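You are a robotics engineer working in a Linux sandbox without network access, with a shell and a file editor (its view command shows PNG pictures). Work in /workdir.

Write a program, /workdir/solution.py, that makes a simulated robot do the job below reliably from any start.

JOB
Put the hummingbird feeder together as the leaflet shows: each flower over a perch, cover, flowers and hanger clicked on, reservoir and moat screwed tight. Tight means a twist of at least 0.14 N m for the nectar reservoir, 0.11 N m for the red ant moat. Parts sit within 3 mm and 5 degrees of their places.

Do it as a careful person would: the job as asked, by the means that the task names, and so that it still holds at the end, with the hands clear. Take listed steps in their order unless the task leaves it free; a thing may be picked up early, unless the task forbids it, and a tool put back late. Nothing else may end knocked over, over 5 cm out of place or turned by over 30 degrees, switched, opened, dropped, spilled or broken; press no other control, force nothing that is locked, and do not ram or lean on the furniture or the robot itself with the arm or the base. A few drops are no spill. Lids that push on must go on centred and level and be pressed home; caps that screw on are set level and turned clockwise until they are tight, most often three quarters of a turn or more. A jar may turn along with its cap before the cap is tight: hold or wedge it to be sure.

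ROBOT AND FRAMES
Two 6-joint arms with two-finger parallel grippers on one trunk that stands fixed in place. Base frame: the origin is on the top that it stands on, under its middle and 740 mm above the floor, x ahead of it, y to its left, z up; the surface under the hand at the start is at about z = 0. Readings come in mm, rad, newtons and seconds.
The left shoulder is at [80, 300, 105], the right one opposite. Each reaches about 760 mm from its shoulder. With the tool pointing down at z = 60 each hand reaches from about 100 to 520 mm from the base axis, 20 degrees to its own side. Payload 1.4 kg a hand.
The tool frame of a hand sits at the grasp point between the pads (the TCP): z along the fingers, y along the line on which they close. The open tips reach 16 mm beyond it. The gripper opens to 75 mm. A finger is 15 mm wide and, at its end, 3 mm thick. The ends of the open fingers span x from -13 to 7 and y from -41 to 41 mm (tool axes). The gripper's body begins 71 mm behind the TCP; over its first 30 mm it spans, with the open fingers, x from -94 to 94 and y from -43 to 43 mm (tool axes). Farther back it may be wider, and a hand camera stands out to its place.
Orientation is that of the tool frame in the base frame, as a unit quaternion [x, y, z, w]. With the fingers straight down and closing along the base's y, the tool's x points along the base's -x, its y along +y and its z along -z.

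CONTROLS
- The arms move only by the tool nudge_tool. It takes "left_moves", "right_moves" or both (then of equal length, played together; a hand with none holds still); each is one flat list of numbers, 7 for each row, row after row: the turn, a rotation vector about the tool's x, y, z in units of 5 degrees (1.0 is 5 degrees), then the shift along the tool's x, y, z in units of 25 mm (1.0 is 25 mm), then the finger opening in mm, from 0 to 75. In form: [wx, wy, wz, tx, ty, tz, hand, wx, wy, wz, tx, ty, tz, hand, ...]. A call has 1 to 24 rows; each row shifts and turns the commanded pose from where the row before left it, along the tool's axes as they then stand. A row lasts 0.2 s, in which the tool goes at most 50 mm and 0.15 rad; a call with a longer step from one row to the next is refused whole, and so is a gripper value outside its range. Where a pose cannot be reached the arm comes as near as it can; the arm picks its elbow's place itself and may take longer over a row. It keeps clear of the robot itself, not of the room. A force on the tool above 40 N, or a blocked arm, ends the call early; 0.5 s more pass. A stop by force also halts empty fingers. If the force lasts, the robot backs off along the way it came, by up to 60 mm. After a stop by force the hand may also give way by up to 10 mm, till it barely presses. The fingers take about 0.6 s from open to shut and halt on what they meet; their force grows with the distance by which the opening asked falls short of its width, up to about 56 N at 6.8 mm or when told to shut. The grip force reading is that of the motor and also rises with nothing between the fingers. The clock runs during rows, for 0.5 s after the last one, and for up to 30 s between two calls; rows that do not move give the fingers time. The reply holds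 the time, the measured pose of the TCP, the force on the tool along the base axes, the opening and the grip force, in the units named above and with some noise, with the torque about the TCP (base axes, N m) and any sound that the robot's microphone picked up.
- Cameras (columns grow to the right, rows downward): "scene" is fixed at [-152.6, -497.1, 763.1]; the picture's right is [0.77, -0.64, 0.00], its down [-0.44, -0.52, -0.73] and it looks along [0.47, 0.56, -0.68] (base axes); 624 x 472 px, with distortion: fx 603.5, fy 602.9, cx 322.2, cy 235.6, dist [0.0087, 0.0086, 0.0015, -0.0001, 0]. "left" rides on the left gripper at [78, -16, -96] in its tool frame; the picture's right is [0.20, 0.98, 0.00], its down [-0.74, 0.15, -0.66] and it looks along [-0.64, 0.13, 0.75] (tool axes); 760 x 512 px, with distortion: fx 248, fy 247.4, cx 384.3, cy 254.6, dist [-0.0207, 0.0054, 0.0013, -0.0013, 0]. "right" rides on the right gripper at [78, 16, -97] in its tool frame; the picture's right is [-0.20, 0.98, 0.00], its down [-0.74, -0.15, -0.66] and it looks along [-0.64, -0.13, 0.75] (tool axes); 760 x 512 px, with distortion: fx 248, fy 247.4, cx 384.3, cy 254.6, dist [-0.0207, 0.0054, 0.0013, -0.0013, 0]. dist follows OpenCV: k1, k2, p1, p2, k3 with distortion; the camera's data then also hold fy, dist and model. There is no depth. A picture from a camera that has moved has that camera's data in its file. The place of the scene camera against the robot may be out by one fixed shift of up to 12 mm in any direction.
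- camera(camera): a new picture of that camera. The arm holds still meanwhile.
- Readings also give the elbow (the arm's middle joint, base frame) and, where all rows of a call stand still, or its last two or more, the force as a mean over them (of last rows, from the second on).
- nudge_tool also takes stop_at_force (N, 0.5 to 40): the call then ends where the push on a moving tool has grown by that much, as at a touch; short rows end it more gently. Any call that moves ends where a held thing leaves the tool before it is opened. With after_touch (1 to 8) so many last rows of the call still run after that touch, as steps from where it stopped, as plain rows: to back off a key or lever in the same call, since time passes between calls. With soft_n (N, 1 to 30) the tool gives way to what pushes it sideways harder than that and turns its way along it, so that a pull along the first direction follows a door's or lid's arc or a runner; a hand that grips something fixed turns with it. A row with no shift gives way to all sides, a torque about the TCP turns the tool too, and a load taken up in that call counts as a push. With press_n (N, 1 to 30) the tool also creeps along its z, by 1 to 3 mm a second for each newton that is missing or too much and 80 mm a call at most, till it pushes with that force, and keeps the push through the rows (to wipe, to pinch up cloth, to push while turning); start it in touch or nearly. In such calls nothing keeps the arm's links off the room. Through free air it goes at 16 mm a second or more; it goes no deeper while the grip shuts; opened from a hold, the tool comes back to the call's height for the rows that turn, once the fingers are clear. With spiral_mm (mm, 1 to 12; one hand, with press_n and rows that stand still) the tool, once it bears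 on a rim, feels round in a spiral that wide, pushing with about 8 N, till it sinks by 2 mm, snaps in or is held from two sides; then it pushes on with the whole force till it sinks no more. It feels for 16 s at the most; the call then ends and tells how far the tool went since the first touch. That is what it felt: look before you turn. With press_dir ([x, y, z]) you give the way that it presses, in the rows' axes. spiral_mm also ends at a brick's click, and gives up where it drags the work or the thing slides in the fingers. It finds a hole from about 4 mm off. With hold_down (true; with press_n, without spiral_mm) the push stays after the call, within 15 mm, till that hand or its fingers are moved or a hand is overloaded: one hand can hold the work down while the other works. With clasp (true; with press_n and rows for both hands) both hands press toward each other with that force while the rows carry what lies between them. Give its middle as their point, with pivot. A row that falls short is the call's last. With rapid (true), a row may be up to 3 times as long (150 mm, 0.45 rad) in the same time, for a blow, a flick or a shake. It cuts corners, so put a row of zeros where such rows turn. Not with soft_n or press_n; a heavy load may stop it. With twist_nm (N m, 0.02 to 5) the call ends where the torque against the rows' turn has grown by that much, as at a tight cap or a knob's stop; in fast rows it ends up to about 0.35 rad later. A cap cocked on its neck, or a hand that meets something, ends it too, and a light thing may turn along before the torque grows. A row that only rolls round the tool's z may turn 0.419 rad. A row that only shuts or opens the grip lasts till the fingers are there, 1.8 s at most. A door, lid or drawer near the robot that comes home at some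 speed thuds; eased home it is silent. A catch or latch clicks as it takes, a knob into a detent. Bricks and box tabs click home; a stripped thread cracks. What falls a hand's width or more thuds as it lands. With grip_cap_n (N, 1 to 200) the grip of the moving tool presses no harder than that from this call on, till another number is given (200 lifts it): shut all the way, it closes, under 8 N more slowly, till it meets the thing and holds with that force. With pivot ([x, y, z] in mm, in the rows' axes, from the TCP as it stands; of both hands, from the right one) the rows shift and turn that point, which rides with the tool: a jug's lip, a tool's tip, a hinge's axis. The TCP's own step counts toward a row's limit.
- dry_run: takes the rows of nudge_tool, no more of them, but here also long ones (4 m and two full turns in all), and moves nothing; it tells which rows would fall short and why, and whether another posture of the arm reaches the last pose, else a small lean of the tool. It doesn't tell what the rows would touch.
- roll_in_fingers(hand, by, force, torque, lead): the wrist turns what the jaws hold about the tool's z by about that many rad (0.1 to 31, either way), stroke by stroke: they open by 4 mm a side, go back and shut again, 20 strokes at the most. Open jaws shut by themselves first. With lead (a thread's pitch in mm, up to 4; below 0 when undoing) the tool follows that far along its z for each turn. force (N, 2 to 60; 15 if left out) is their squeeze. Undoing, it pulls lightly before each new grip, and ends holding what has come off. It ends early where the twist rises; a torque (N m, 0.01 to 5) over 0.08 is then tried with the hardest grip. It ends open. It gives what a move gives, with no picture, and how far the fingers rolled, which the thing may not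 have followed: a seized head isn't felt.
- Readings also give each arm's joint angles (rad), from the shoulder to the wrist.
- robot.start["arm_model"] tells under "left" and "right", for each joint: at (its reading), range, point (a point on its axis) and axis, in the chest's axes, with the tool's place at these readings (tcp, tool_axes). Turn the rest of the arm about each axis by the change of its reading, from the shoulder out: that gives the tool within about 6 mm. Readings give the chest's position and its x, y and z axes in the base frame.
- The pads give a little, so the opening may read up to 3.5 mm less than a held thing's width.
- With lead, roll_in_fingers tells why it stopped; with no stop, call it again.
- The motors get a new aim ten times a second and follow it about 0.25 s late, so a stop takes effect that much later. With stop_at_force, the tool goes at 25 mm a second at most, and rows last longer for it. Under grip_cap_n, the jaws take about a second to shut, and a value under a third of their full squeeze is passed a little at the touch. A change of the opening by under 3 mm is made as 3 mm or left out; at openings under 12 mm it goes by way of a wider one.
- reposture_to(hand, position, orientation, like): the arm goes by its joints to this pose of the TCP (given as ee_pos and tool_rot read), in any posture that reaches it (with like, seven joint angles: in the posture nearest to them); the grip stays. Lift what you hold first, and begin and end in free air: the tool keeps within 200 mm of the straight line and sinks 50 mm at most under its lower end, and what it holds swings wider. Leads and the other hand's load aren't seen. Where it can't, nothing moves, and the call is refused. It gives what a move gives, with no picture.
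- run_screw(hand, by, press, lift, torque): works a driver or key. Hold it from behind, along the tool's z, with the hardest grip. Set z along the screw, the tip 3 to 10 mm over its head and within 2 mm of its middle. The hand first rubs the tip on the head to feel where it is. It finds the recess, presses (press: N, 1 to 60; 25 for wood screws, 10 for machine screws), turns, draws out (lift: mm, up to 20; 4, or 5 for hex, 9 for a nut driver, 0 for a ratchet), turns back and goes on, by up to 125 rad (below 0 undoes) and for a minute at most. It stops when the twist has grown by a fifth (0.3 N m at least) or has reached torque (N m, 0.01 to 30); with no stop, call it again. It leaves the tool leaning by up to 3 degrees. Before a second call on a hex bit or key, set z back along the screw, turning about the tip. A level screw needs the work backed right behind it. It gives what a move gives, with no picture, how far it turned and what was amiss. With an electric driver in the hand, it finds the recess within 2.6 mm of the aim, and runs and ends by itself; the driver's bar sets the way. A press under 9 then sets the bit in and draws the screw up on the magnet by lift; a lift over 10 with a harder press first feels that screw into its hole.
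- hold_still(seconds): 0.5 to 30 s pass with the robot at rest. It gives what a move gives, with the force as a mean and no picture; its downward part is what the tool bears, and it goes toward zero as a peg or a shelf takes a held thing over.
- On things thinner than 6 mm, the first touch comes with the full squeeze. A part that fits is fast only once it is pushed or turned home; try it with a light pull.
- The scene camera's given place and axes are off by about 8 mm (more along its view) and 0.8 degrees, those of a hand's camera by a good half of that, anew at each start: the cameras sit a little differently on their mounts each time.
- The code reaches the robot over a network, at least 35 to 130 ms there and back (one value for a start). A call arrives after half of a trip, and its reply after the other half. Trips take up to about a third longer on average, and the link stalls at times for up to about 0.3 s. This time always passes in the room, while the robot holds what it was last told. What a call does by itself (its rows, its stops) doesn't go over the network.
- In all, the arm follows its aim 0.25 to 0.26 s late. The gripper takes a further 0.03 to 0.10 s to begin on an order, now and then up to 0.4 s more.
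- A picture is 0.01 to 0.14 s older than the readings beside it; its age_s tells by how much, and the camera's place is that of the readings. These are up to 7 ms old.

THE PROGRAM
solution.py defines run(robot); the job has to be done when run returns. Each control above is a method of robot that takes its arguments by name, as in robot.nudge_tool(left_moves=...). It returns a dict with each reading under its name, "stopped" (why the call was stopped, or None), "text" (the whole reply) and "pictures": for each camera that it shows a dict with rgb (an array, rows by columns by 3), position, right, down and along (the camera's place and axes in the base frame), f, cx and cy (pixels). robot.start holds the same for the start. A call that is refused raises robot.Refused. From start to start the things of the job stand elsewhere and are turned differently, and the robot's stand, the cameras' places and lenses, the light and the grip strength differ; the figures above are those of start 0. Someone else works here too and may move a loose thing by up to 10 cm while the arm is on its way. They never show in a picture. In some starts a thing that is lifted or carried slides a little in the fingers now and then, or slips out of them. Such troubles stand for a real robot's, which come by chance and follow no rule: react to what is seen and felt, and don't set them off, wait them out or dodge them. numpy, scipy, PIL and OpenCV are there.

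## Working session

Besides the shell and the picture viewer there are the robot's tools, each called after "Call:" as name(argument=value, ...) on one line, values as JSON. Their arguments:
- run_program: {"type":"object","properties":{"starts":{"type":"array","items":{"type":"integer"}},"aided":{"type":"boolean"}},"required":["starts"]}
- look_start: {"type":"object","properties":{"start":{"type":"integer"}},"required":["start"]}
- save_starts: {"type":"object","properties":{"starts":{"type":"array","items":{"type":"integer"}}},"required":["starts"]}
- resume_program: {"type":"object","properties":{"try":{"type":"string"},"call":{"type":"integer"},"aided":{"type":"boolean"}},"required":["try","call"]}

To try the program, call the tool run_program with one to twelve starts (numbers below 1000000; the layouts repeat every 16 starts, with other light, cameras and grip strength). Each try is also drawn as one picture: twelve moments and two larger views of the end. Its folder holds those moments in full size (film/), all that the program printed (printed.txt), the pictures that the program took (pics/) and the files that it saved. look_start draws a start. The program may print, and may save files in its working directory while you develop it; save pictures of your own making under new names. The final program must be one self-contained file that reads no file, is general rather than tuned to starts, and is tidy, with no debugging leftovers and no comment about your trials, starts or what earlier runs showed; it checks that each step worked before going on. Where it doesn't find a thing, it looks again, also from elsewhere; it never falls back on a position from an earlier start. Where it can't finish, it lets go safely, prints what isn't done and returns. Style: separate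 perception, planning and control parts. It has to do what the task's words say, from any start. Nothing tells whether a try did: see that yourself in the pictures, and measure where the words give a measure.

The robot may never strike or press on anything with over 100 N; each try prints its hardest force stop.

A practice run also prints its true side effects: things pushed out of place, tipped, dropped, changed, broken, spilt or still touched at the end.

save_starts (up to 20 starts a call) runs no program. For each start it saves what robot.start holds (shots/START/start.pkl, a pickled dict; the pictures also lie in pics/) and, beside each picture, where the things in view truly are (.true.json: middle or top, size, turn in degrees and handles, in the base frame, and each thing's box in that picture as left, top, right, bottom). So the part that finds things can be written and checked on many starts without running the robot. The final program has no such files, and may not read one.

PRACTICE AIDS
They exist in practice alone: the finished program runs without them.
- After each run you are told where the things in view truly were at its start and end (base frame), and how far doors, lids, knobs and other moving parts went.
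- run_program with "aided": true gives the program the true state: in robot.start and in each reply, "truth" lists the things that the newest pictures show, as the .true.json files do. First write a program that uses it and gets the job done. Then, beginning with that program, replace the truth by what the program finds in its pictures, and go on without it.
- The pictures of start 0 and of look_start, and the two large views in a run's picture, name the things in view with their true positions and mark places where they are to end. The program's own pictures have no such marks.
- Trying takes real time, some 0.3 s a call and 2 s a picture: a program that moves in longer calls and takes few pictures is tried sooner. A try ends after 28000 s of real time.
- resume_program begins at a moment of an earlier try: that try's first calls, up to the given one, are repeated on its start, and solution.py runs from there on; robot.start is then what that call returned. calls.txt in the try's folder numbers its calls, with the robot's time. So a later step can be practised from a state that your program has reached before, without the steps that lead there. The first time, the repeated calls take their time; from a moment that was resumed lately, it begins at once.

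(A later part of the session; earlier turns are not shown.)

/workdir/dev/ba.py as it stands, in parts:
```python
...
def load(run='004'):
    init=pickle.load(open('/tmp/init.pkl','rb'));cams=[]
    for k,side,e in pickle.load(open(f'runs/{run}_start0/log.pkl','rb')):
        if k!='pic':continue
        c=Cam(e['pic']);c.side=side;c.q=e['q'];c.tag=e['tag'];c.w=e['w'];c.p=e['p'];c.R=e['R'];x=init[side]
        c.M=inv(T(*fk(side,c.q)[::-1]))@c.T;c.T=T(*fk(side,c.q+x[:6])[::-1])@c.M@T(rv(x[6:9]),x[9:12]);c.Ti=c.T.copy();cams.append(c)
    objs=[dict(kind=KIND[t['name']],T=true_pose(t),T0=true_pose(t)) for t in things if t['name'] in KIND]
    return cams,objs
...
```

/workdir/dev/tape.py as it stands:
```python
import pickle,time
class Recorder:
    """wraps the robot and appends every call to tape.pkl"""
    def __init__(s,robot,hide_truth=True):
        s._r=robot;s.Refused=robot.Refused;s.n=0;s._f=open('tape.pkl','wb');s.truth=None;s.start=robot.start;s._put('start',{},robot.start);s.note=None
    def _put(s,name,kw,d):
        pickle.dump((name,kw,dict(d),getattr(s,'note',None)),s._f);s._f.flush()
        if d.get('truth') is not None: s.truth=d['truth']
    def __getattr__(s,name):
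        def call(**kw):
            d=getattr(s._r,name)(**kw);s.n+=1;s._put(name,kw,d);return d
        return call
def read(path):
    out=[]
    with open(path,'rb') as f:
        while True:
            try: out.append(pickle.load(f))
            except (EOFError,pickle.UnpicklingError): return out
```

Call:
run_program(starts=[0,1,2,3,4,5,6,7,8,9,10,11], aided=true)

```text
start 0: the program crashed; ended at 0 s after 0 calls; force stops 0; side effects: none; picture: runs/039_start0/film.png
truly, at the start (base frame, mm): feeder basin middle [250.0, 21.0, 13.0], turned -64.0 degrees; white baffle ring middle [422.0, 457.0, 9.0], turned -120.0 degrees; green perch middle [169.0, 316.0, 10.0], turned 160.0 degrees; green perch middle [328.0, 389.0, 10.0], turned 97.0 degrees; green perch middle [349.0, -336.0, 10.0], turned 141.0 degrees; green perch middle [431.0, 35.0, 10.0], turned -166.0 degrees; feeder cover middle [364.0, 266.0, 15.0], turned -87.0 degrees; yellow flower port middle [219.0, 187.0, 11.0], turned -86.0 degrees; yellow flower port middle [216.0, -201.0, 11.0], turned -122.0 degrees; yellow flower port middle [419.0, 105.0, 11.0], turned -137.0 degrees; yellow flower port middle [360.0, -244.0, 11.0], turned -26.0 degrees; nectar reservoir middle [155.0, -69.0, 29.0], turned -58.0 degrees; red ant moat middle [445.0, -286.0, 20.0], turned -120.0 degrees; hanger middle [447.0, -42.0, 8.0], turned 2.0 degrees; drying block middle [410.0, -150.0, 13.0], turned -90.0 degrees; leaflet middle [614.0, 20.0, 133.0], turned -90.0 degrees
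truly, at the end (base frame, mm): feeder basin middle [250.0, 21.0, 13.0], turned -64.0 degrees; white baffle ring middle [422.0, 457.0, 9.0], turned -120.0 degrees; green perch middle [169.0, 316.0, 10.0], turned 160.0 degrees; green perch middle [328.0, 389.0, 10.0], turned 97.0 degrees; green perch middle [349.0, -336.0, 10.0], turned 141.0 degrees; green perch middle [431.0, 35.0, 10.0], turned -166.0 degrees; feeder cover middle [364.0, 266.0, 15.0], turned -87.0 degrees; yellow flower port middle [219.0, 187.0, 11.0], turned -86.0 degrees; yellow flower port middle [216.0, -201.0, 11.0], turned -122.0 degrees; yellow flower port middle [419.0, 105.0, 11.0], turned -137.0 degrees; yellow flower port middle [360.0, -244.0, 11.0], turned -26.0 degrees; nectar reservoir middle [155.0, -69.0, 29.0], turned -58.0 degrees; red ant moat middle [445.0, -286.0, 20.0], turned -120.0 degrees; hanger middle [447.0, -42.0, 8.0], turned 2.0 degrees; drying block middle [410.0, -150.0, 13.0], turned -90.0 degrees; leaflet middle [614.0, 20.0, 133.0], turned -90.0 degrees
begin 1798309304.9046867
Traceback (most recent call last):
  File "solution.py", line 10, in run
    r=Recorder(robot);rng=np.random.default_rng(1)
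  File "/workdir/dev/tape.py", line 5, in __init__
    s._r=robot;s.Refused=robot.Refused;s.n=0;s._f=open('tape.pkl','wb');s.truth=None;s.start=robot.start;s._put('start',{},robot.start);s.note=None
                                                                                                         ~~~~~~^^^^^^^^^^^^^^^^^^^^^^^^
  File "/workdir/dev/tape.py", line 7, in _put
    pickle.dump((name,kw,dict(d),getattr(s,'note',None)),s._f);s._f.flush()
    ~~~~~~~~~~~^^^^^^^^^^^^^^^^^^^^^^^^^^^^^^^^^^^^^^^^^^^^^^^
AttributeError: Can't get local object 'Recorder.__getattr__.<locals>.call'

start 1: the program crashed; ended at 0 s after 0 calls; force stops 0; side effects: none; picture: runs/039_start1/film.png
truly, at the start (base frame, mm): feeder basin middle [371.0, 39.0, 13.0], turned 85.0 degrees; white baffle ring middle [202.0, 350.0, 9.0], turned 52.0 degrees; green perch middle [262.0, 474.0, 10.0], turned 130.0 degrees; green perch middle [197.0, 209.0, 10.0], turned -141.0 degrees; green perch middle [276.0, -252.0, 10.0], turned -179.0 degrees; green perch middle [293.0, -110.0, 10.0], turned 149.0 degrees; feeder cover middle [357.0, 274.0, 15.0], turned 6.0 degrees; yellow flower port middle [423.0, 160.0, 11.0], turned -155.0 degrees; yellow flower port middle [115.0, -177.0, 11.0], turned 41.0 degrees; yellow flower port middle [471.0, -306.0, 11.0], turned 128.0 degrees; yellow flower port middle [231.0, 132.0, 11.0], turned 110.0 degrees; nectar reservoir middle [402.0, -343.0, 28.0], turned -103.0 degrees; red ant moat middle [481.0, -220.0, 20.0], turned -100.0 degrees; hanger middle [483.0, 250.0, 8.0], turned -97.0 degrees; drying block middle [460.0, -100.0, 13.0], turned -90.0 degrees; leaflet middle [664.0, 70.0, 133.0], turned -90.0 degrees
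truly, at the end (base frame, mm): feeder basin middle [371.0, 39.0, 13.0], turned 85.0 degrees; white baffle ring middle [202.0, 350.0, 9.0], turned 52.0 degrees; green perch middle [262.0, 474.0, 10.0], turned 130.0 degrees; green perch middle [197.0, 209.0, 10.0], turned -141.0 degrees; green perch middle [276.0, -252.0, 10.0], turned -179.0 degrees; green perch middle [293.0, -110.0, 10.0], turned 149.0 degrees; feeder cover middle [357.0, 274.0, 15.0], turned 6.0 degrees; yellow flower port middle [423.0, 160.0, 11.0], turned -155.0 degrees; yellow flower port middle [115.0, -177.0, 11.0], turned 41.0 degrees; yellow flower port middle [471.0, -306.0, 11.0], turned 128.0 degrees; yellow flower port middle [231.0, 132.0, 11.0], turned 110.0 degrees; nectar reservoir middle [402.0, -343.0, 28.0], turned -103.0 degrees; red ant moat middle [481.0, -220.0, 20.0], turned -100.0 degrees; hanger middle [483.0, 250.0, 8.0], turned -97.0 degrees; drying block middle [460.0, -100.0, 13.0], turned -90.0 degrees; leaflet middle [664.0, 70.0, 133.0], turned -90.0 degrees
begin 1798309322.837158
Traceback (most recent call last):
  File "solution.py", line 10, in run
    r=Recorder(robot);rng=np.random.default_rng(1)
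  File "/workdir/dev/tape.py", line 5, in __init__
    s._r=robot;s.Refused=robot.Refused;s.n=0;s._f=open('tape.pkl','wb');s.truth=None;s.start=robot.start;s._put('start',{},robot.start);s.note=None
                                                                                                         ~~~~~~^^^^^^^^^^^^^^^^^^^^^^^^
  File "/workdir/dev/tape.py", line 7, in _put
    pickle.dump((name,kw,dict(d),getattr(s,'note',None)),s._f);s._f.flush()
    ~~~~~~~~~~~^^^^^^^^^^^^^^^^^^^^^^^^^^^^^^^^^^^^^^^^^^^^^^^
AttributeError: Can't get local object 'Recorder.__getattr__.<locals>.call'

start 2: the program crashed; ended at 0 s after 0 calls; force stops 0; side effects: none; picture: runs/039_start2/film.png
truly, at the start (base frame, mm): feeder basin middle [314.0, -204.0, 13.0], turned -180.0 degrees; white baffle ring middle [157.0, -186.0, 9.0], turned -79.0 degrees; green perch middle [139.0, 99.0, 10.0], turned -38.0 degrees; green perch middle [451.0, 212.0, 10.0], turned 80.0 degrees; green perch middle [81.0, -445.0, 10.0], turned 22.0 degrees; green perch middle [541.0, -446.0, 10.0], turned -80.0 degrees; feeder cover middle [406.0, 51.0, 15.0], turned -97.0 degrees; yellow flower port middle [159.0, -83.0, 11.0], turned -35.0 degrees; yellow flower port middle [274.0, -363.0, 11.0], turned 137.0 degrees; yellow flower port middle [253.0, -100.0, 11.0], turned -9.0 degrees; yellow flower port middle [176.0, -308.0, 11.0], turned -62.0 degrees; nectar reservoir middle [327.0, -576.0, 29.0], turned -34.0 degrees; red ant moat middle [449.0, -163.0, 20.0], turned 38.0 degrees; hanger middle [329.0, -76.0, 8.0], turned 2.0 degrees; drying block middle [410.0, -350.0, 13.0], turned -90.0 degrees; leaflet middle [614.0, -180.0, 133.0], turned -90.0 degrees
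truly, at the end (base frame, mm): feeder basin middle [314.0, -204.0, 13.0], turned -180.0 degrees; white baffle ring middle [157.0, -186.0, 9.0], turned -79.0 degrees; green perch middle [139.0, 99.0, 10.0], turned -38.0 degrees; green perch middle [451.0, 212.0, 10.0], turned 80.0 degrees; green perch middle [81.0, -445.0, 10.0], turned 22.0 degrees; green perch middle [541.0, -446.0, 10.0], turned -80.0 degrees; feeder cover middle [406.0, 51.0, 15.0], turned -97.0 degrees; yellow flower port middle [159.0, -83.0, 11.0], turned -35.0 degrees; yellow flower port middle [274.0, -363.0, 11.0], turned 137.0 degrees; yellow flower port middle [253.0, -100.0, 11.0], turned -9.0 degrees; yellow flower port middle [176.0, -308.0, 11.0], turned -62.0 degrees; nectar reservoir middle [327.0, -576.0, 29.0], turned -34.0 degrees; red ant moat middle [449.0, -163.0, 20.0], turned 38.0 degrees; hanger middle [329.0, -76.0, 8.0], turned 2.0 degrees; drying block middle [410.0, -350.0, 13.0], turned -90.0 degrees; leaflet middle [614.0, -180.0, 133.0], turned -90.0 degrees
begin 1798309324.073499
Traceback (most recent call last):
  File "solution.py", line 10, in run
    r=Recorder(robot);rng=np.random.default_rng(1)
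  File "/workdir/dev/tape.py", line 5, in __init__
    s._r=robot;s.Refused=robot.Refused;s.n=0;s._f=open('tape.pkl','wb');s.truth=None;s.start=robot.start;s._put('start',{},robot.start);s.note=None
                                                                                                         ~~~~~~^^^^^^^^^^^^^^^^^^^^^^^^
  File "/workdir/dev/tape.py", line 7, in _put
    pickle.dump((name,kw,dict(d),getattr(s,'note',None)),s._f);s._f.flush()
    ~~~~~~~~~~~^^^^^^^^^^^^^^^^^^^^^^^^^^^^^^^^^^^^^^^^^^^^^^^
AttributeError: Can't get local object 'Recorder.__getattr__.<locals>.call'

start 3: the program crashed; ended at 0 s after 0 calls; force stops 0; side effects: none; picture: runs/039_start3/film.png
truly, at the start (base frame, mm): feeder basin middle [263.0, -73.0, 13.0], turned 61.0 degrees; white baffle ring middle [501.0, -208.0, 9.0], turned 172.0 degrees; green perch middle [224.0, 364.0, 10.0], turned 14.0 degrees; green perch middle [179.0, 188.0, 10.0], turned 50.0 degrees; green perch middle [401.0, -391.0, 10.0], turned 128.0 degrees; green perch middle [309.0, -529.0, 10.0], turned 42.0 degrees; feeder cover middle [407.0, 154.0, 15.0], turned 107.0 degrees; yellow flower port middle [255.0, -304.0, 11.0], turned 51.0 degrees; yellow flower port middle [177.0, -404.0, 11.0], turned 18.0 degrees; yellow flower port middle [314.0, -251.0, 11.0], turned 108.0 degrees; yellow flower port middle [481.0, -19.0, 11.0], turned -14.0 degrees; nectar reservoir middle [489.0, -365.0, 29.0], turned 84.0 degrees; red ant moat middle [623.0, -413.0, 20.0], turned 161.0 degrees; hanger middle [460.0, -89.0, 8.0], turned 117.0 degrees; drying block middle [460.0, -300.0, 13.0], turned -90.0 degrees; leaflet middle [664.0, -130.0, 133.0], turned -90.0 degrees
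truly, at the end (base frame, mm): feeder basin middle [263.0, -73.0, 13.0], turned 61.0 degrees; white baffle ring middle [501.0, -208.0, 9.0], turned 172.0 degrees; green perch middle [224.0, 364.0, 10.0], turned 14.0 degrees; green perch middle [179.0, 188.0, 10.0], turned 50.0 degrees; green perch middle [401.0, -391.0, 10.0], turned 128.0 degrees; green perch middle [309.0, -529.0, 10.0], turned 42.0 degrees; feeder cover middle [407.0, 154.0, 15.0], turned 107.0 degrees; yellow flower port middle [255.0, -304.0, 11.0], turned 51.0 degrees; yellow flower port middle [177.0, -404.0, 11.0], turned 18.0 degrees; yellow flower port middle [314.0, -251.0, 11.0], turned 108.0 degrees; yellow flower port middle [481.0, -19.0, 11.0], turned -14.0 degrees; nectar reservoir middle [489.0, -365.0, 29.0], turned 84.0 degrees; red ant moat middle [623.0, -413.0, 20.0], turned 161.0 degrees; hanger middle [460.0, -89.0, 8.0], turned 117.0 degrees; drying block middle [460.0, -300.0, 13.0], turned -90.0 degrees; leaflet middle [664.0, -130.0, 133.0], turned -90.0 degrees
begin 1798309304.8726904
Traceback (most recent call last):
  File "solution.py", line 10, in run
    r=Recorder(robot);rng=np.random.default_rng(1)
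  File "/workdir/dev/tape.py", line 5, in __init__
    s._r=robot;s.Refused=robot.Refused;s.n=0;s._f=open('tape.pkl','wb');s.truth=None;s.start=robot.start;s._put('start',{},robot.start);s.note=None
                                                                                                         ~~~~~~^^^^^^^^^^^^^^^^^^^^^^^^
  File "/workdir/dev/tape.py", line 7, in _put
    pickle.dump((name,kw,dict(d),getattr(s,'note',None)),s._f);s._f.flush()
    ~~~~~~~~~~~^^^^^^^^^^^^^^^^^^^^^^^^^^^^^^^^^^^^^^^^^^^^^^^
AttributeError: Can't get local object 'Recorder.__getattr__.<locals>.call'

start 4: the program crashed; ended at 0 s after 0 calls; force stops 0; side effects: none; picture: runs/039_start4/film.png
truly, at the start (base frame, mm): feeder basin middle [422.0, 68.0, 13.0], turned 2.0 degrees; white baffle ring middle [205.0, 199.0, 9.0], turned 176.0 degrees; green perch middle [248.0, 330.0, 10.0], turned -98.0 degrees; green perch middle [287.0, 492.0, 10.0], turned 3.0 degrees; green perch middle [432.0, -394.0, 10.0], turned -50.0 degrees; green perch middle [332.0, -291.0, 10.0], turned 117.0 degrees; feeder cover middle [588.0, 364.0, 15.0], turned -161.0 degrees; yellow flower port middle [443.0, -237.0, 11.0], turned -141.0 degrees; yellow flower port middle [477.0, -54.0, 11.0], turned -85.0 degrees; yellow flower port middle [139.0, -88.0, 11.0], turned -62.0 degrees; yellow flower port middle [323.0, -113.0, 11.0], turned 134.0 degrees; nectar reservoir middle [234.0, 2.0, 29.0], turned 16.0 degrees; red ant moat middle [357.0, -216.0, 20.0], turned -20.0 degrees; hanger middle [281.0, 121.0, 8.0], turned -105.0 degrees; drying block middle [460.0, -150.0, 13.0], turned -90.0 degrees; leaflet middle [660.0, 25.0, 133.0], turned -91.0 degrees
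truly, at the end (base frame, mm): feeder basin middle [422.0, 68.0, 13.0], turned 2.0 degrees; white baffle ring middle [205.0, 199.0, 9.0], turned 176.0 degrees; green perch middle [248.0, 330.0, 10.0], turned -98.0 degrees; green perch middle [287.0, 492.0, 10.0], turned 3.0 degrees; green perch middle [432.0, -394.0, 10.0], turned -50.0 degrees; green perch middle [332.0, -291.0, 10.0], turned 117.0 degrees; feeder cover middle [588.0, 364.0, 15.0], turned -161.0 degrees; yellow flower port middle [443.0, -237.0, 11.0], turned -141.0 degrees; yellow flower port middle [477.0, -54.0, 11.0], turned -85.0 degrees; yellow flower port middle [139.0, -88.0, 11.0], turned -62.0 degrees; yellow flower port middle [323.0, -113.0, 11.0], turned 134.0 degrees; nectar reservoir middle [234.0, 2.0, 29.0], turned 16.0 degrees; red ant moat middle [357.0, -216.0, 20.0], turned -20.0 degrees; hanger middle [281.0, 121.0, 8.0], turned -105.0 degrees; drying block middle [460.0, -150.0, 13.0], turned -90.0 degrees; leaflet middle [660.0, 25.0, 133.0], turned -91.0 degrees
begin 1798309323.7267594
Traceback (most recent call last):
  File "solution.py", line 10, in run
    r=Recorder(robot);rng=np.random.default_rng(1)
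  File "/workdir/dev/tape.py", line 5, in __init__
    s._r=robot;s.Refused=robot.Refused;s.n=0;s._f=open('tape.pkl','wb');s.truth=None;s.start=robot.start;s._put('start',{},robot.start);s.note=None
                                                                                                         ~~~~~~^^^^^^^^^^^^^^^^^^^^^^^^
  File "/workdir/dev/tape.py", line 7, in _put
    pickle.dump((name,kw,dict(d),getattr(s,'note',None)),s._f);s._f.flush()
    ~~~~~~~~~~~^^^^^^^^^^^^^^^^^^^^^^^^^^^^^^^^^^^^^^^^^^^^^^^
AttributeError: Can't get local object 'Recorder.__getattr__.<locals>.call'

start 5: the program crashed; ended at 0 s after 0 calls; force stops 0; side effects: none; picture: runs/039_start5/film.png
truly, at the start (base frame, mm): feeder basin middle [332.0, -14.0, 13.0], turned -94.0 degrees; white baffle ring middle [307.0, 214.0, 9.0], turned 155.0 degrees; green perch middle [495.0, 65.0, 10.0], turned 79.0 degrees; green perch middle [344.0, 437.0, 10.0], turned -78.0 degrees; green perch middle [142.0, -243.0, 10.0], turned -77.0 degrees; feeder cover middle [497.0, 467.0, 15.0], turned -127.0 degrees; yellow flower port middle [387.0, -356.0, 11.0], turned 127.0 degrees; yellow flower port middle [276.0, -307.0, 11.0], turned -122.0 degrees; yellow flower port middle [497.0, -362.0, 11.0], turned 151.0 degrees; yellow flower port middle [275.0, 115.0, 11.0], turned -108.0 degrees; nectar reservoir middle [452.0, -119.0, 28.0], turned -85.0 degrees; red ant moat middle [584.0, -359.0, 20.0], turned -84.0 degrees; hanger middle [128.0, -62.0, 8.0], turned -92.0 degrees; drying block middle [460.0, -200.0, 13.0], turned -90.0 degrees; leaflet middle [662.0, -18.0, 133.0], turned -91.0 degrees
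truly, at the end (base frame, mm): feeder basin middle [332.0, -14.0, 13.0], turned -94.0 degrees; white baffle ring middle [307.0, 214.0, 9.0], turned 155.0 degrees; green perch middle [495.0, 65.0, 10.0], turned 79.0 degrees; green perch middle [344.0, 437.0, 10.0], turned -78.0 degrees; green perch middle [142.0, -243.0, 10.0], turned -77.0 degrees; feeder cover middle [497.0, 467.0, 15.0], turned -127.0 degrees; yellow flower port middle [387.0, -356.0, 11.0], turned 127.0 degrees; yellow flower port middle [276.0, -307.0, 11.0], turned -122.0 degrees; yellow flower port middle [497.0, -362.0, 11.0], turned 151.0 degrees; yellow flower port middle [275.0, 115.0, 11.0], turned -108.0 degrees; nectar reservoir middle [452.0, -119.0, 28.0], turned -85.0 degrees; red ant moat middle [584.0, -359.0, 20.0], turned -84.0 degrees; hanger middle [128.0, -62.0, 8.0], turned -92.0 degrees; drying block middle [460.0, -200.0, 13.0], turned -90.0 degrees; leaflet middle [662.0, -18.0, 133.0], turned -91.0 degrees
begin 1798309304.6923618
Traceback (most recent call last):
  File "solution.py", line 10, in run
    r=Recorder(robot);rng=np.random.default_rng(1)
  File "/workdir/dev/tape.py", line 5, in __init__
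    s._r=robot;s.Refused=robot.Refused;s.n=0;s._f=open('tape.pkl','wb');s.truth=None;s.start=robot.start;s._put('start',{},robot.start);s.note=None
                                                                                                         ~~~~~~^^^^^^^^^^^^^^^^^^^^^^^^
  File "/workdir/dev/tape.py", line 7, in _put
    pickle.dump((name,kw,dict(d),getattr(s,'note',None)),s._f);s._f.flush()
    ~~~~~~~~~~~^^^^^^^^^^^^^^^^^^^^^^^^^^^^^^^^^^^^^^^^^^^^^^^
AttributeError: Can't get local object 'Recorder.__getattr__.<locals>.call'

start 6: the program crashed; ended at 0 s after 0 calls; force stops 0; side effects: none; picture: runs/039_start6/film.png
truly, at the start (base frame, mm): feeder basin middle [350.0, -30.0, 13.0], turned -90.0 degrees; white baffle ring middle [174.0, 327.0, 9.0], turned -5.0 degrees; green perch middle [324.0, 451.0, 10.0], turned -96.0 degrees; green perch middle [545.0, 325.0, 10.0], turned -169.0 degrees; green perch middle [565.0, -212.0, 10.0], turned -178.0 degrees; green perch middle [283.0, -320.0, 10.0], turned 60.0 degrees; feeder cover middle [425.0, 208.0, 15.0], turned -88.0 degrees; yellow flower port middle [169.0, -71.0, 11.0], turned -65.0 degrees; yellow flower port middle [237.0, -409.0, 11.0], turned -22.0 degrees; yellow flower port middle [249.0, 130.0, 11.0], turned 70.0 degrees; nectar reservoir middle [596.0, -333.0, 29.0], turned -177.0 degrees; red ant moat middle [686.0, -269.0, 20.0], turned 22.0 degrees; hanger middle [334.0, 98.0, 8.0], turned 89.0 degrees; drying block middle [460.0, -200.0, 13.0], turned -90.0 degrees; leaflet middle [660.0, 49.0, 133.0], turned -88.0 degrees
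truly, at the end (base frame, mm): feeder basin middle [350.0, -30.0, 13.0], turned -90.0 degrees; white baffle ring middle [174.0, 327.0, 9.0], turned -5.0 degrees; green perch middle [324.0, 451.0, 10.0], turned -96.0 degrees; green perch middle [545.0, 325.0, 10.0], turned -169.0 degrees; green perch middle [565.0, -212.0, 10.0], turned -178.0 degrees; green perch middle [283.0, -320.0, 10.0], turned 60.0 degrees; feeder cover middle [425.0, 208.0, 15.0], turned -88.0 degrees; yellow flower port middle [169.0, -71.0, 11.0], turned -65.0 degrees; yellow flower port middle [237.0, -409.0, 11.0], turned -22.0 degrees; yellow flower port middle [249.0, 130.0, 11.0], turned 70.0 degrees; nectar reservoir middle [596.0, -333.0, 29.0], turned -177.0 degrees; red ant moat middle [686.0, -269.0, 20.0], turned 22.0 degrees; hanger middle [334.0, 98.0, 8.0], turned 89.0 degrees; drying block middle [460.0, -200.0, 13.0], turned -90.0 degrees; leaflet middle [660.0, 49.0, 133.0], turned -88.0 degrees
begin 1798309339.053187
Traceback (most recent call last):
  File "solution.py", line 10, in run
    r=Recorder(robot);rng=np.random.default_rng(1)
  File "/workdir/dev/tape.py", line 5, in __init__
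    s._r=robot;s.Refused=robot.Refused;s.n=0;s._f=open('tape.pkl','wb');s.truth=None;s.start=robot.start;s._put('start',{},robot.start);s.note=None
                                                                                                         ~~~~~~^^^^^^^^^^^^^^^^^^^^^^^^
  File "/workdir/dev/tape.py", line 7, in _put
    pickle.dump((name,kw,dict(d),getattr(s,'note',None)),s._f);s._f.flush()
    ~~~~~~~~~~~^^^^^^^^^^^^^^^^^^^^^^^^^^^^^^^^^^^^^^^^^^^^^^^
AttributeError: Can't get local object 'Recorder.__getattr__.<locals>.call'

start 7: the program crashed; ended at 0 s after 0 calls; force stops 0; side effects: none; picture: runs/039_start7/film.png
truly, at the start (base frame, mm): feeder basin middle [275.0, 17.0, 13.0], turned -167.0 degrees; white baffle ring middle [102.0, 109.0, 9.0], turned -64.0 degrees; green perch middle [181.0, 258.0, 10.0], turned 146.0 degrees; green perch middle [552.0, 349.0, 10.0], turned -131.0 degrees; green perch middle [210.0, -396.0, 10.0], turned -130.0 degrees; green perch middle [418.0, -94.0, 10.0], turned -76.0 degrees; feeder cover middle [442.0, 209.0, 15.0], turned -95.0 degrees; yellow flower port middle [516.0, -287.0, 11.0], turned -113.0 degrees; yellow flower port middle [208.0, -148.0, 11.0], turned -103.0 degrees; yellow flower port middle [516.0, -345.0, 11.0], turned -176.0 degrees; yellow flower port middle [295.0, -169.0, 11.0], turned -116.0 degrees; nectar reservoir middle [358.0, -300.0, 29.0], turned 66.0 degrees; red ant moat middle [363.0, -175.0, 20.0], turned -46.0 degrees; hanger middle [460.0, 16.0, 8.0], turned -152.0 degrees; drying block middle [460.0, -200.0, 13.0], turned -90.0 degrees; leaflet middle [653.0, -64.0, 133.0], turned -90.0 degrees
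truly, at the end (base frame, mm): feeder basin middle [275.0, 17.0, 13.0], turned -167.0 degrees; white baffle ring middle [102.0, 109.0, 9.0], turned -64.0 degrees; green perch middle [181.0, 258.0, 10.0], turned 146.0 degrees; green perch middle [552.0, 349.0, 10.0], turned -131.0 degrees; green perch middle [210.0, -396.0, 10.0], turned -130.0 degrees; green perch middle [418.0, -94.0, 10.0], turned -76.0 degrees; feeder cover middle [442.0, 209.0, 15.0], turned -95.0 degrees; yellow flower port middle [516.0, -287.0, 11.0], turned -113.0 degrees; yellow flower port middle [208.0, -148.0, 11.0], turned -103.0 degrees; yellow flower port middle [516.0, -345.0, 11.0], turned -176.0 degrees; yellow flower port middle [295.0, -169.0, 11.0], turned -116.0 degrees; nectar reservoir middle [358.0, -300.0, 29.0], turned 66.0 degrees; red ant moat middle [363.0, -175.0, 20.0], turned -46.0 degrees; hanger middle [460.0, 16.0, 8.0], turned -152.0 degrees; drying block middle [460.0, -200.0, 13.0], turned -90.0 degrees; leaflet middle [653.0, -64.0, 133.0], turned -90.0 degrees
begin 1798309339.9820309
Traceback (most recent call last):
  File "solution.py", line 10, in run
    r=Recorder(robot);rng=np.random.default_rng(1)
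  File "/workdir/dev/tape.py", line 5, in __init__
    s._r=robot;s.Refused=robot.Refused;s.n=0;s._f=open('tape.pkl','wb');s.truth=None;s.start=robot.start;s._put('start',{},robot.start);s.note=None
                                                                                                         ~~~~~~^^^^^^^^^^^^^^^^^^^^^^^^
  File "/workdir/dev/tape.py", line 7, in _put
    pickle.dump((name,kw,dict(d),getattr(s,'note',None)),s._f);s._f.flush()
    ~~~~~~~~~~~^^^^^^^^^^^^^^^^^^^^^^^^^^^^^^^^^^^^^^^^^^^^^^^
AttributeError: Can't get local object 'Recorder.__getattr__.<locals>.call'

start 8: the program crashed; ended at 0 s after 0 calls; force stops 0; side effects: none; picture: runs/039_start8/film.png
truly, at the start (base frame, mm): feeder basin middle [261.0, 261.0, 13.0], turned -114.0 degrees; white baffle ring middle [382.0, 425.0, 9.0], turned 151.0 degrees; green perch middle [536.0, 602.0, 10.0], turned 76.0 degrees; green perch middle [422.0, 607.0, 10.0], turned 164.0 degrees; green perch middle [273.0, -1.0, 10.0], turned -37.0 degrees; green perch middle [403.0, 291.0, 10.0], turned 40.0 degrees; feeder cover middle [124.0, 636.0, 15.0], turned 14.0 degrees; yellow flower port middle [375.0, -170.0, 11.0], turned 170.0 degrees; yellow flower port middle [236.0, 130.0, 11.0], turned -98.0 degrees; yellow flower port middle [183.0, -93.0, 11.0], turned -161.0 degrees; yellow flower port middle [529.0, 4.0, 11.0], turned 170.0 degrees; nectar reservoir middle [389.0, 70.0, 29.0], turned 168.0 degrees; red ant moat middle [608.0, 7.0, 20.0], turned -57.0 degrees; hanger middle [486.0, 296.0, 8.0], turned 125.0 degrees; drying block middle [478.0, 126.0, 13.0], turned -80.0 degrees; leaflet middle [664.0, 270.0, 133.0], turned -90.0 degrees
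truly, at the end (base frame, mm): feeder basin middle [261.0, 261.0, 13.0], turned -114.0 degrees; white baffle ring middle [382.0, 425.0, 9.0], turned 151.0 degrees; green perch middle [536.0, 602.0, 10.0], turned 76.0 degrees; green perch middle [422.0, 607.0, 10.0], turned 164.0 degrees; green perch middle [273.0, -1.0, 10.0], turned -37.0 degrees; green perch middle [403.0, 291.0, 10.0], turned 40.0 degrees; feeder cover middle [124.0, 636.0, 15.0], turned 14.0 degrees; yellow flower port middle [375.0, -170.0, 11.0], turned 170.0 degrees; yellow flower port middle [236.0, 130.0, 11.0], turned -98.0 degrees; yellow flower port middle [183.0, -93.0, 11.0], turned -161.0 degrees; yellow flower port middle [529.0, 4.0, 11.0], turned 170.0 degrees; nectar reservoir middle [389.0, 70.0, 29.0], turned 168.0 degrees; red ant moat middle [608.0, 7.0, 20.0], turned -57.0 degrees; hanger middle [486.0, 296.0, 8.0], turned 125.0 degrees; drying block middle [478.0, 126.0, 13.0], turned -80.0 degrees; leaflet middle [664.0, 270.0, 133.0], turned -90.0 degrees
begin 1798309339.8183212
Traceback (most recent call last):
  File "solution.py", line 10, in run
    r=Recorder(robot);rng=np.random.default_rng(1)
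  File "/workdir/dev/tape.py", line 5, in __init__
    s._r=robot;s.Refused=robot.Refused;s.n=0;s._f=open('tape.pkl','wb');s.truth=None;s.start=robot.start;s._put('start',{},robot.start);s.note=None
                                                                                                         ~~~~~~^^^^^^^^^^^^^^^^^^^^^^^^
  File "/workdir/dev/tape.py", line 7, in _put
    pickle.dump((name,kw,dict(d),getattr(s,'note',None)),s._f);s._f.flush()
    ~~~~~~~~~~~^^^^^^^^^^^^^^^^^^^^^^^^^^^^^^^^^^^^^^^^^^^^^^^
AttributeError: Can't get local object 'Recorder.__getattr__.<locals>.call'

start 9: the program crashed; ended at 0 s after 0 calls; force stops 0; side effects: none; picture: runs/039_start9/film.png
truly, at the start (base frame, mm): feeder basin middle [350.0, 70.0, 13.0], turned -90.0 degrees; white baffle ring middle [348.0, 521.0, 9.0], turned 178.0 degrees; green perch middle [177.0, 113.0, 10.0], turned -166.0 degrees; green perch middle [496.0, 301.0, 10.0], turned -30.0 degrees; green perch middle [107.0, -53.0, 10.0], turned 43.0 degrees; green perch middle [379.0, -227.0, 10.0], turned -69.0 degrees; feeder cover middle [236.0, 318.0, 15.0], turned 58.0 degrees; yellow flower port middle [453.0, 176.0, 11.0], turned 81.0 degrees; yellow flower port middle [514.0, 107.0, 11.0], turned -37.0 degrees; yellow flower port middle [203.0, -1.0, 11.0], turned -108.0 degrees; nectar reservoir middle [321.0, -82.0, 29.0], turned 82.0 degrees; red ant moat middle [541.0, -280.0, 20.0], turned 37.0 degrees; hanger middle [620.0, 431.0, 8.0], turned 54.0 degrees; drying block middle [439.0, -98.0, 13.0], turned -87.0 degrees; leaflet middle [664.0, 70.0, 133.0], turned -90.0 degrees
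truly, at the end (base frame, mm): feeder basin middle [350.0, 70.0, 13.0], turned -90.0 degrees; white baffle ring middle [348.0, 521.0, 9.0], turned 178.0 degrees; green perch middle [177.0, 113.0, 10.0], turned -166.0 degrees; green perch middle [496.0, 301.0, 10.0], turned -30.0 degrees; green perch middle [107.0, -53.0, 10.0], turned 43.0 degrees; green perch middle [379.0, -227.0, 10.0], turned -69.0 degrees; feeder cover middle [236.0, 318.0, 15.0], turned 58.0 degrees; yellow flower port middle [453.0, 176.0, 11.0], turned 81.0 degrees; yellow flower port middle [514.0, 107.0, 11.0], turned -37.0 degrees; yellow flower port middle [203.0, -1.0, 11.0], turned -108.0 degrees; nectar reservoir middle [321.0, -82.0, 29.0], turned 82.0 degrees; red ant moat middle [541.0, -280.0, 20.0], turned 37.0 degrees; hanger middle [620.0, 431.0, 8.0], turned 54.0 degrees; drying block middle [439.0, -98.0, 13.0], turned -87.0 degrees; leaflet middle [664.0, 70.0, 133.0], turned -90.0 degrees
begin 1798309304.2460983
Traceback (most recent call last):
  File "solution.py", line 10, in run
    r=Recorder(robot);rng=np.random.default_rng(1)
  File "/workdir/dev/tape.py", line 5, in __init__
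    s._r=robot;s.Refused=robot.Refused;s.n=0;s._f=open('tape.pkl','wb');s.truth=None;s.start=robot.start;s._put('start',{},robot.start);s.note=None
                                                                                                         ~~~~~~^^^^^^^^^^^^^^^^^^^^^^^^
  File "/workdir/dev/tape.py", line 7, in _put
    pickle.dump((name,kw,dict(d),getattr(s,'note',None)),s._f);s._f.flush()
    ~~~~~~~~~~~^^^^^^^^^^^^^^^^^^^^^^^^^^^^^^^^^^^^^^^^^^^^^^^
AttributeError: Can't get local object 'Recorder.__getattr__.<locals>.call'

start 10: the program crashed; ended at 0 s after 0 calls; force stops 0; side effects: none; picture: runs/039_start10/film.png
truly, at the start (base frame, mm): feeder basin middle [240.0, 62.0, 13.0], turned 75.0 degrees; white baffle ring middle [218.0, 221.0, 9.0], turned -111.0 degrees; green perch middle [231.0, 385.0, 10.0], turned 123.0 degrees; green perch middle [35.0, 125.0, 10.0], turned -9.0 degrees; green perch middle [99.0, 50.0, 10.0], turned 2.0 degrees; green perch middle [508.0, -284.0, 10.0], turned -134.0 degrees; feeder cover middle [414.0, 318.0, 15.0], turned -1.0 degrees; yellow flower port middle [406.0, -5.0, 11.0], turned -14.0 degrees; yellow flower port middle [325.0, -392.0, 11.0], turned 78.0 degrees; yellow flower port middle [227.0, -83.0, 11.0], turned -159.0 degrees; yellow flower port middle [189.0, -332.0, 11.0], turned -126.0 degrees; nectar reservoir middle [460.0, 110.0, 29.0], turned 167.0 degrees; red ant moat middle [297.0, -271.0, 20.0], turned -36.0 degrees; hanger middle [284.0, -166.0, 8.0], turned 142.0 degrees; drying block middle [410.0, -150.0, 13.0], turned -90.0 degrees; leaflet middle [614.0, 20.0, 133.0], turned -90.0 degrees
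truly, at the end (base frame, mm): feeder basin middle [240.0, 62.0, 13.0], turned 75.0 degrees; white baffle ring middle [218.0, 221.0, 9.0], turned -111.0 degrees; green perch middle [231.0, 385.0, 10.0], turned 123.0 degrees; green perch middle [35.0, 125.0, 10.0], turned -9.0 degrees; green perch middle [99.0, 50.0, 10.0], turned 2.0 degrees; green perch middle [508.0, -284.0, 10.0], turned -134.0 degrees; feeder cover middle [414.0, 318.0, 15.0], turned -1.0 degrees; yellow flower port middle [406.0, -5.0, 11.0], turned -14.0 degrees; yellow flower port middle [325.0, -392.0, 11.0], turned 78.0 degrees; yellow flower port middle [227.0, -83.0, 11.0], turned -159.0 degrees; yellow flower port middle [189.0, -332.0, 11.0], turned -126.0 degrees; nectar reservoir middle [460.0, 110.0, 29.0], turned 167.0 degrees; red ant moat middle [297.0, -271.0, 20.0], turned -36.0 degrees; hanger middle [284.0, -166.0, 8.0], turned 142.0 degrees; drying block middle [410.0, -150.0, 13.0], turned -90.0 degrees; leaflet middle [614.0, 20.0, 133.0], turned -90.0 degrees
begin 1798309339.632584
Traceback (most recent call last):
  File "solution.py", line 10, in run
    r=Recorder(robot);rng=np.random.default_rng(1)
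  File "/workdir/dev/tape.py", line 5, in __init__
    s._r=robot;s.Refused=robot.Refused;s.n=0;s._f=open('tape.pkl','wb');s.truth=None;s.start=robot.start;s._put('start',{},robot.start);s.note=None
                                                                                                         ~~~~~~^^^^^^^^^^^^^^^^^^^^^^^^
  File "/workdir/dev/tape.py", line 7, in _put
    pickle.dump((name,kw,dict(d),getattr(s,'note',None)),s._f);s._f.flush()
    ~~~~~~~~~~~^^^^^^^^^^^^^^^^^^^^^^^^^^^^^^^^^^^^^^^^^^^^^^^
AttributeError: Can't get local object 'Recorder.__getattr__.<locals>.call'

start 11: the program crashed; ended at 0 s after 0 calls; force stops 0; side effects: none; picture: runs/039_start11/film.png
truly, at the start (base frame, mm): feeder basin middle [369.0, 10.0, 13.0], turned -28.0 degrees; white baffle ring middle [136.0, -48.0, 9.0], turned -1.0 degrees; green perch middle [292.0, -274.0, 10.0], turned -11.0 degrees; green perch middle [195.0, 101.0, 10.0], turned 140.0 degrees; green perch middle [651.0, -447.0, 10.0], turned -18.0 degrees; green perch middle [397.0, -372.0, 10.0], turned -35.0 degrees; feeder cover middle [310.0, 235.0, 15.0], turned -127.0 degrees; yellow flower port middle [238.0, -95.0, 11.0], turned 41.0 degrees; yellow flower port middle [400.0, -250.0, 11.0], turned -39.0 degrees; yellow flower port middle [760.0, -203.0, 11.0], turned -137.0 degrees; yellow flower port middle [558.0, -518.0, 11.0], turned -69.0 degrees; nectar reservoir middle [541.0, -329.0, 29.0], turned -169.0 degrees; red ant moat middle [731.0, -283.0, 20.0], turned 36.0 degrees; hanger middle [416.0, -154.0, 8.0], turned -40.0 degrees; drying block middle [608.0, -170.0, 13.0], turned -45.0 degrees; leaflet middle [631.0, 87.0, 133.0], turned -46.0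 degrees
truly, at the end (base frame, mm): feeder basin middle [369.0, 10.0, 13.0], turned -28.0 degrees; white baffle ring middle [136.0, -48.0, 9.0], turned -1.0 degrees; green perch middle [292.0, -274.0, 10.0], turned -11.0 degrees; green perch middle [195.0, 101.0, 10.0], turned 140.0 degrees; green perch middle [651.0, -447.0, 10.0], turned -18.0 degrees; green perch middle [397.0, -372.0, 10.0], turned -35.0 degrees; feeder cover middle [310.0, 235.0, 15.0], turned -127.0 degrees; yellow flower port middle [238.0, -95.0, 11.0], turned 41.0 degrees; yellow flower port middle [400.0, -250.0, 11.0], turned -39.0 degrees; yellow flower port middle [760.0, -203.0, 11.0], turned -137.0 degrees; yellow flower port middle [558.0, -518.0, 11.0], turned -69.0 degrees; nectar reservoir middle [541.0, -329.0, 29.0], turned -169.0 degrees; red ant moat middle [731.0, -283.0, 20.0], turned 36.0 degrees; hanger middle [416.0, -154.0, 8.0], turned -40.0 degrees; drying block middle [608.0, -170.0, 13.0], turned -45.0 degrees; leaflet middle [631.0, 87.0, 133.0], turned -46.0 degrees
begin 1798309323.9407327
Traceback (most recent call last):
  File "solution.py", line 10, in run
    r=Recorder(robot);rng=np.random.default_rng(1)
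  File "/workdir/dev/tape.py", line 5, in __init__
    s._r=robot;s.Refused=robot.Refused;s.n=0;s._f=open('tape.pkl','wb');s.truth=None;s.start=robot.start;s._put('start',{},robot.start);s.note=None
                                                                                                         ~~~~~~^^^^^^^^^^^^^^^^^^^^^^^^
  File "/workdir/dev/tape.py", line 7, in _put
    pickle.dump((name,kw,dict(d),getattr(s,'note',None)),s._f);s._f.flush()
    ~~~~~~~~~~~^^^^^^^^^^^^^^^^^^^^^^^^^^^^^^^^^^^^^^^^^^^^^^^
AttributeError: Can't get local object 'Recorder.__getattr__.<locals>.call'
```

```bash
cd /workdir; sed -i "s/s._r=robot;s.Refused/s.note=None;s._r=robot;s.Refused/; s/getattr(s,'note',None)/s.note/" dev/tape.py
mkdir -p /tmp/t && cd /tmp/t && python3 - <<'E'
import sys,pickle,runpy
class R:
    Refused=Exception;start=pickle.load(open('/workdir/shots/0/start.pkl','rb'))
    def nudge_tool(s,**k): print(len(list(k.values())[0])/7,end=' ');return s.start
    def camera(s,camera): return s.start
runpy.run_path('/workdir/solution.py')['run'](R())
E
```

```text
begin 1798309357.0528762
10.0 10.0 13.0 10.0 24.0 5.0 13.0 4.0 4.0 4.0 4.0 4.0 4.0 10.0 10.0 13.0 10.0 24.0 5.0 13.0 4.0 4.0 4.0 4.0 4.0 4.0 end 1798309357.2345777 0.18170166015625
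```

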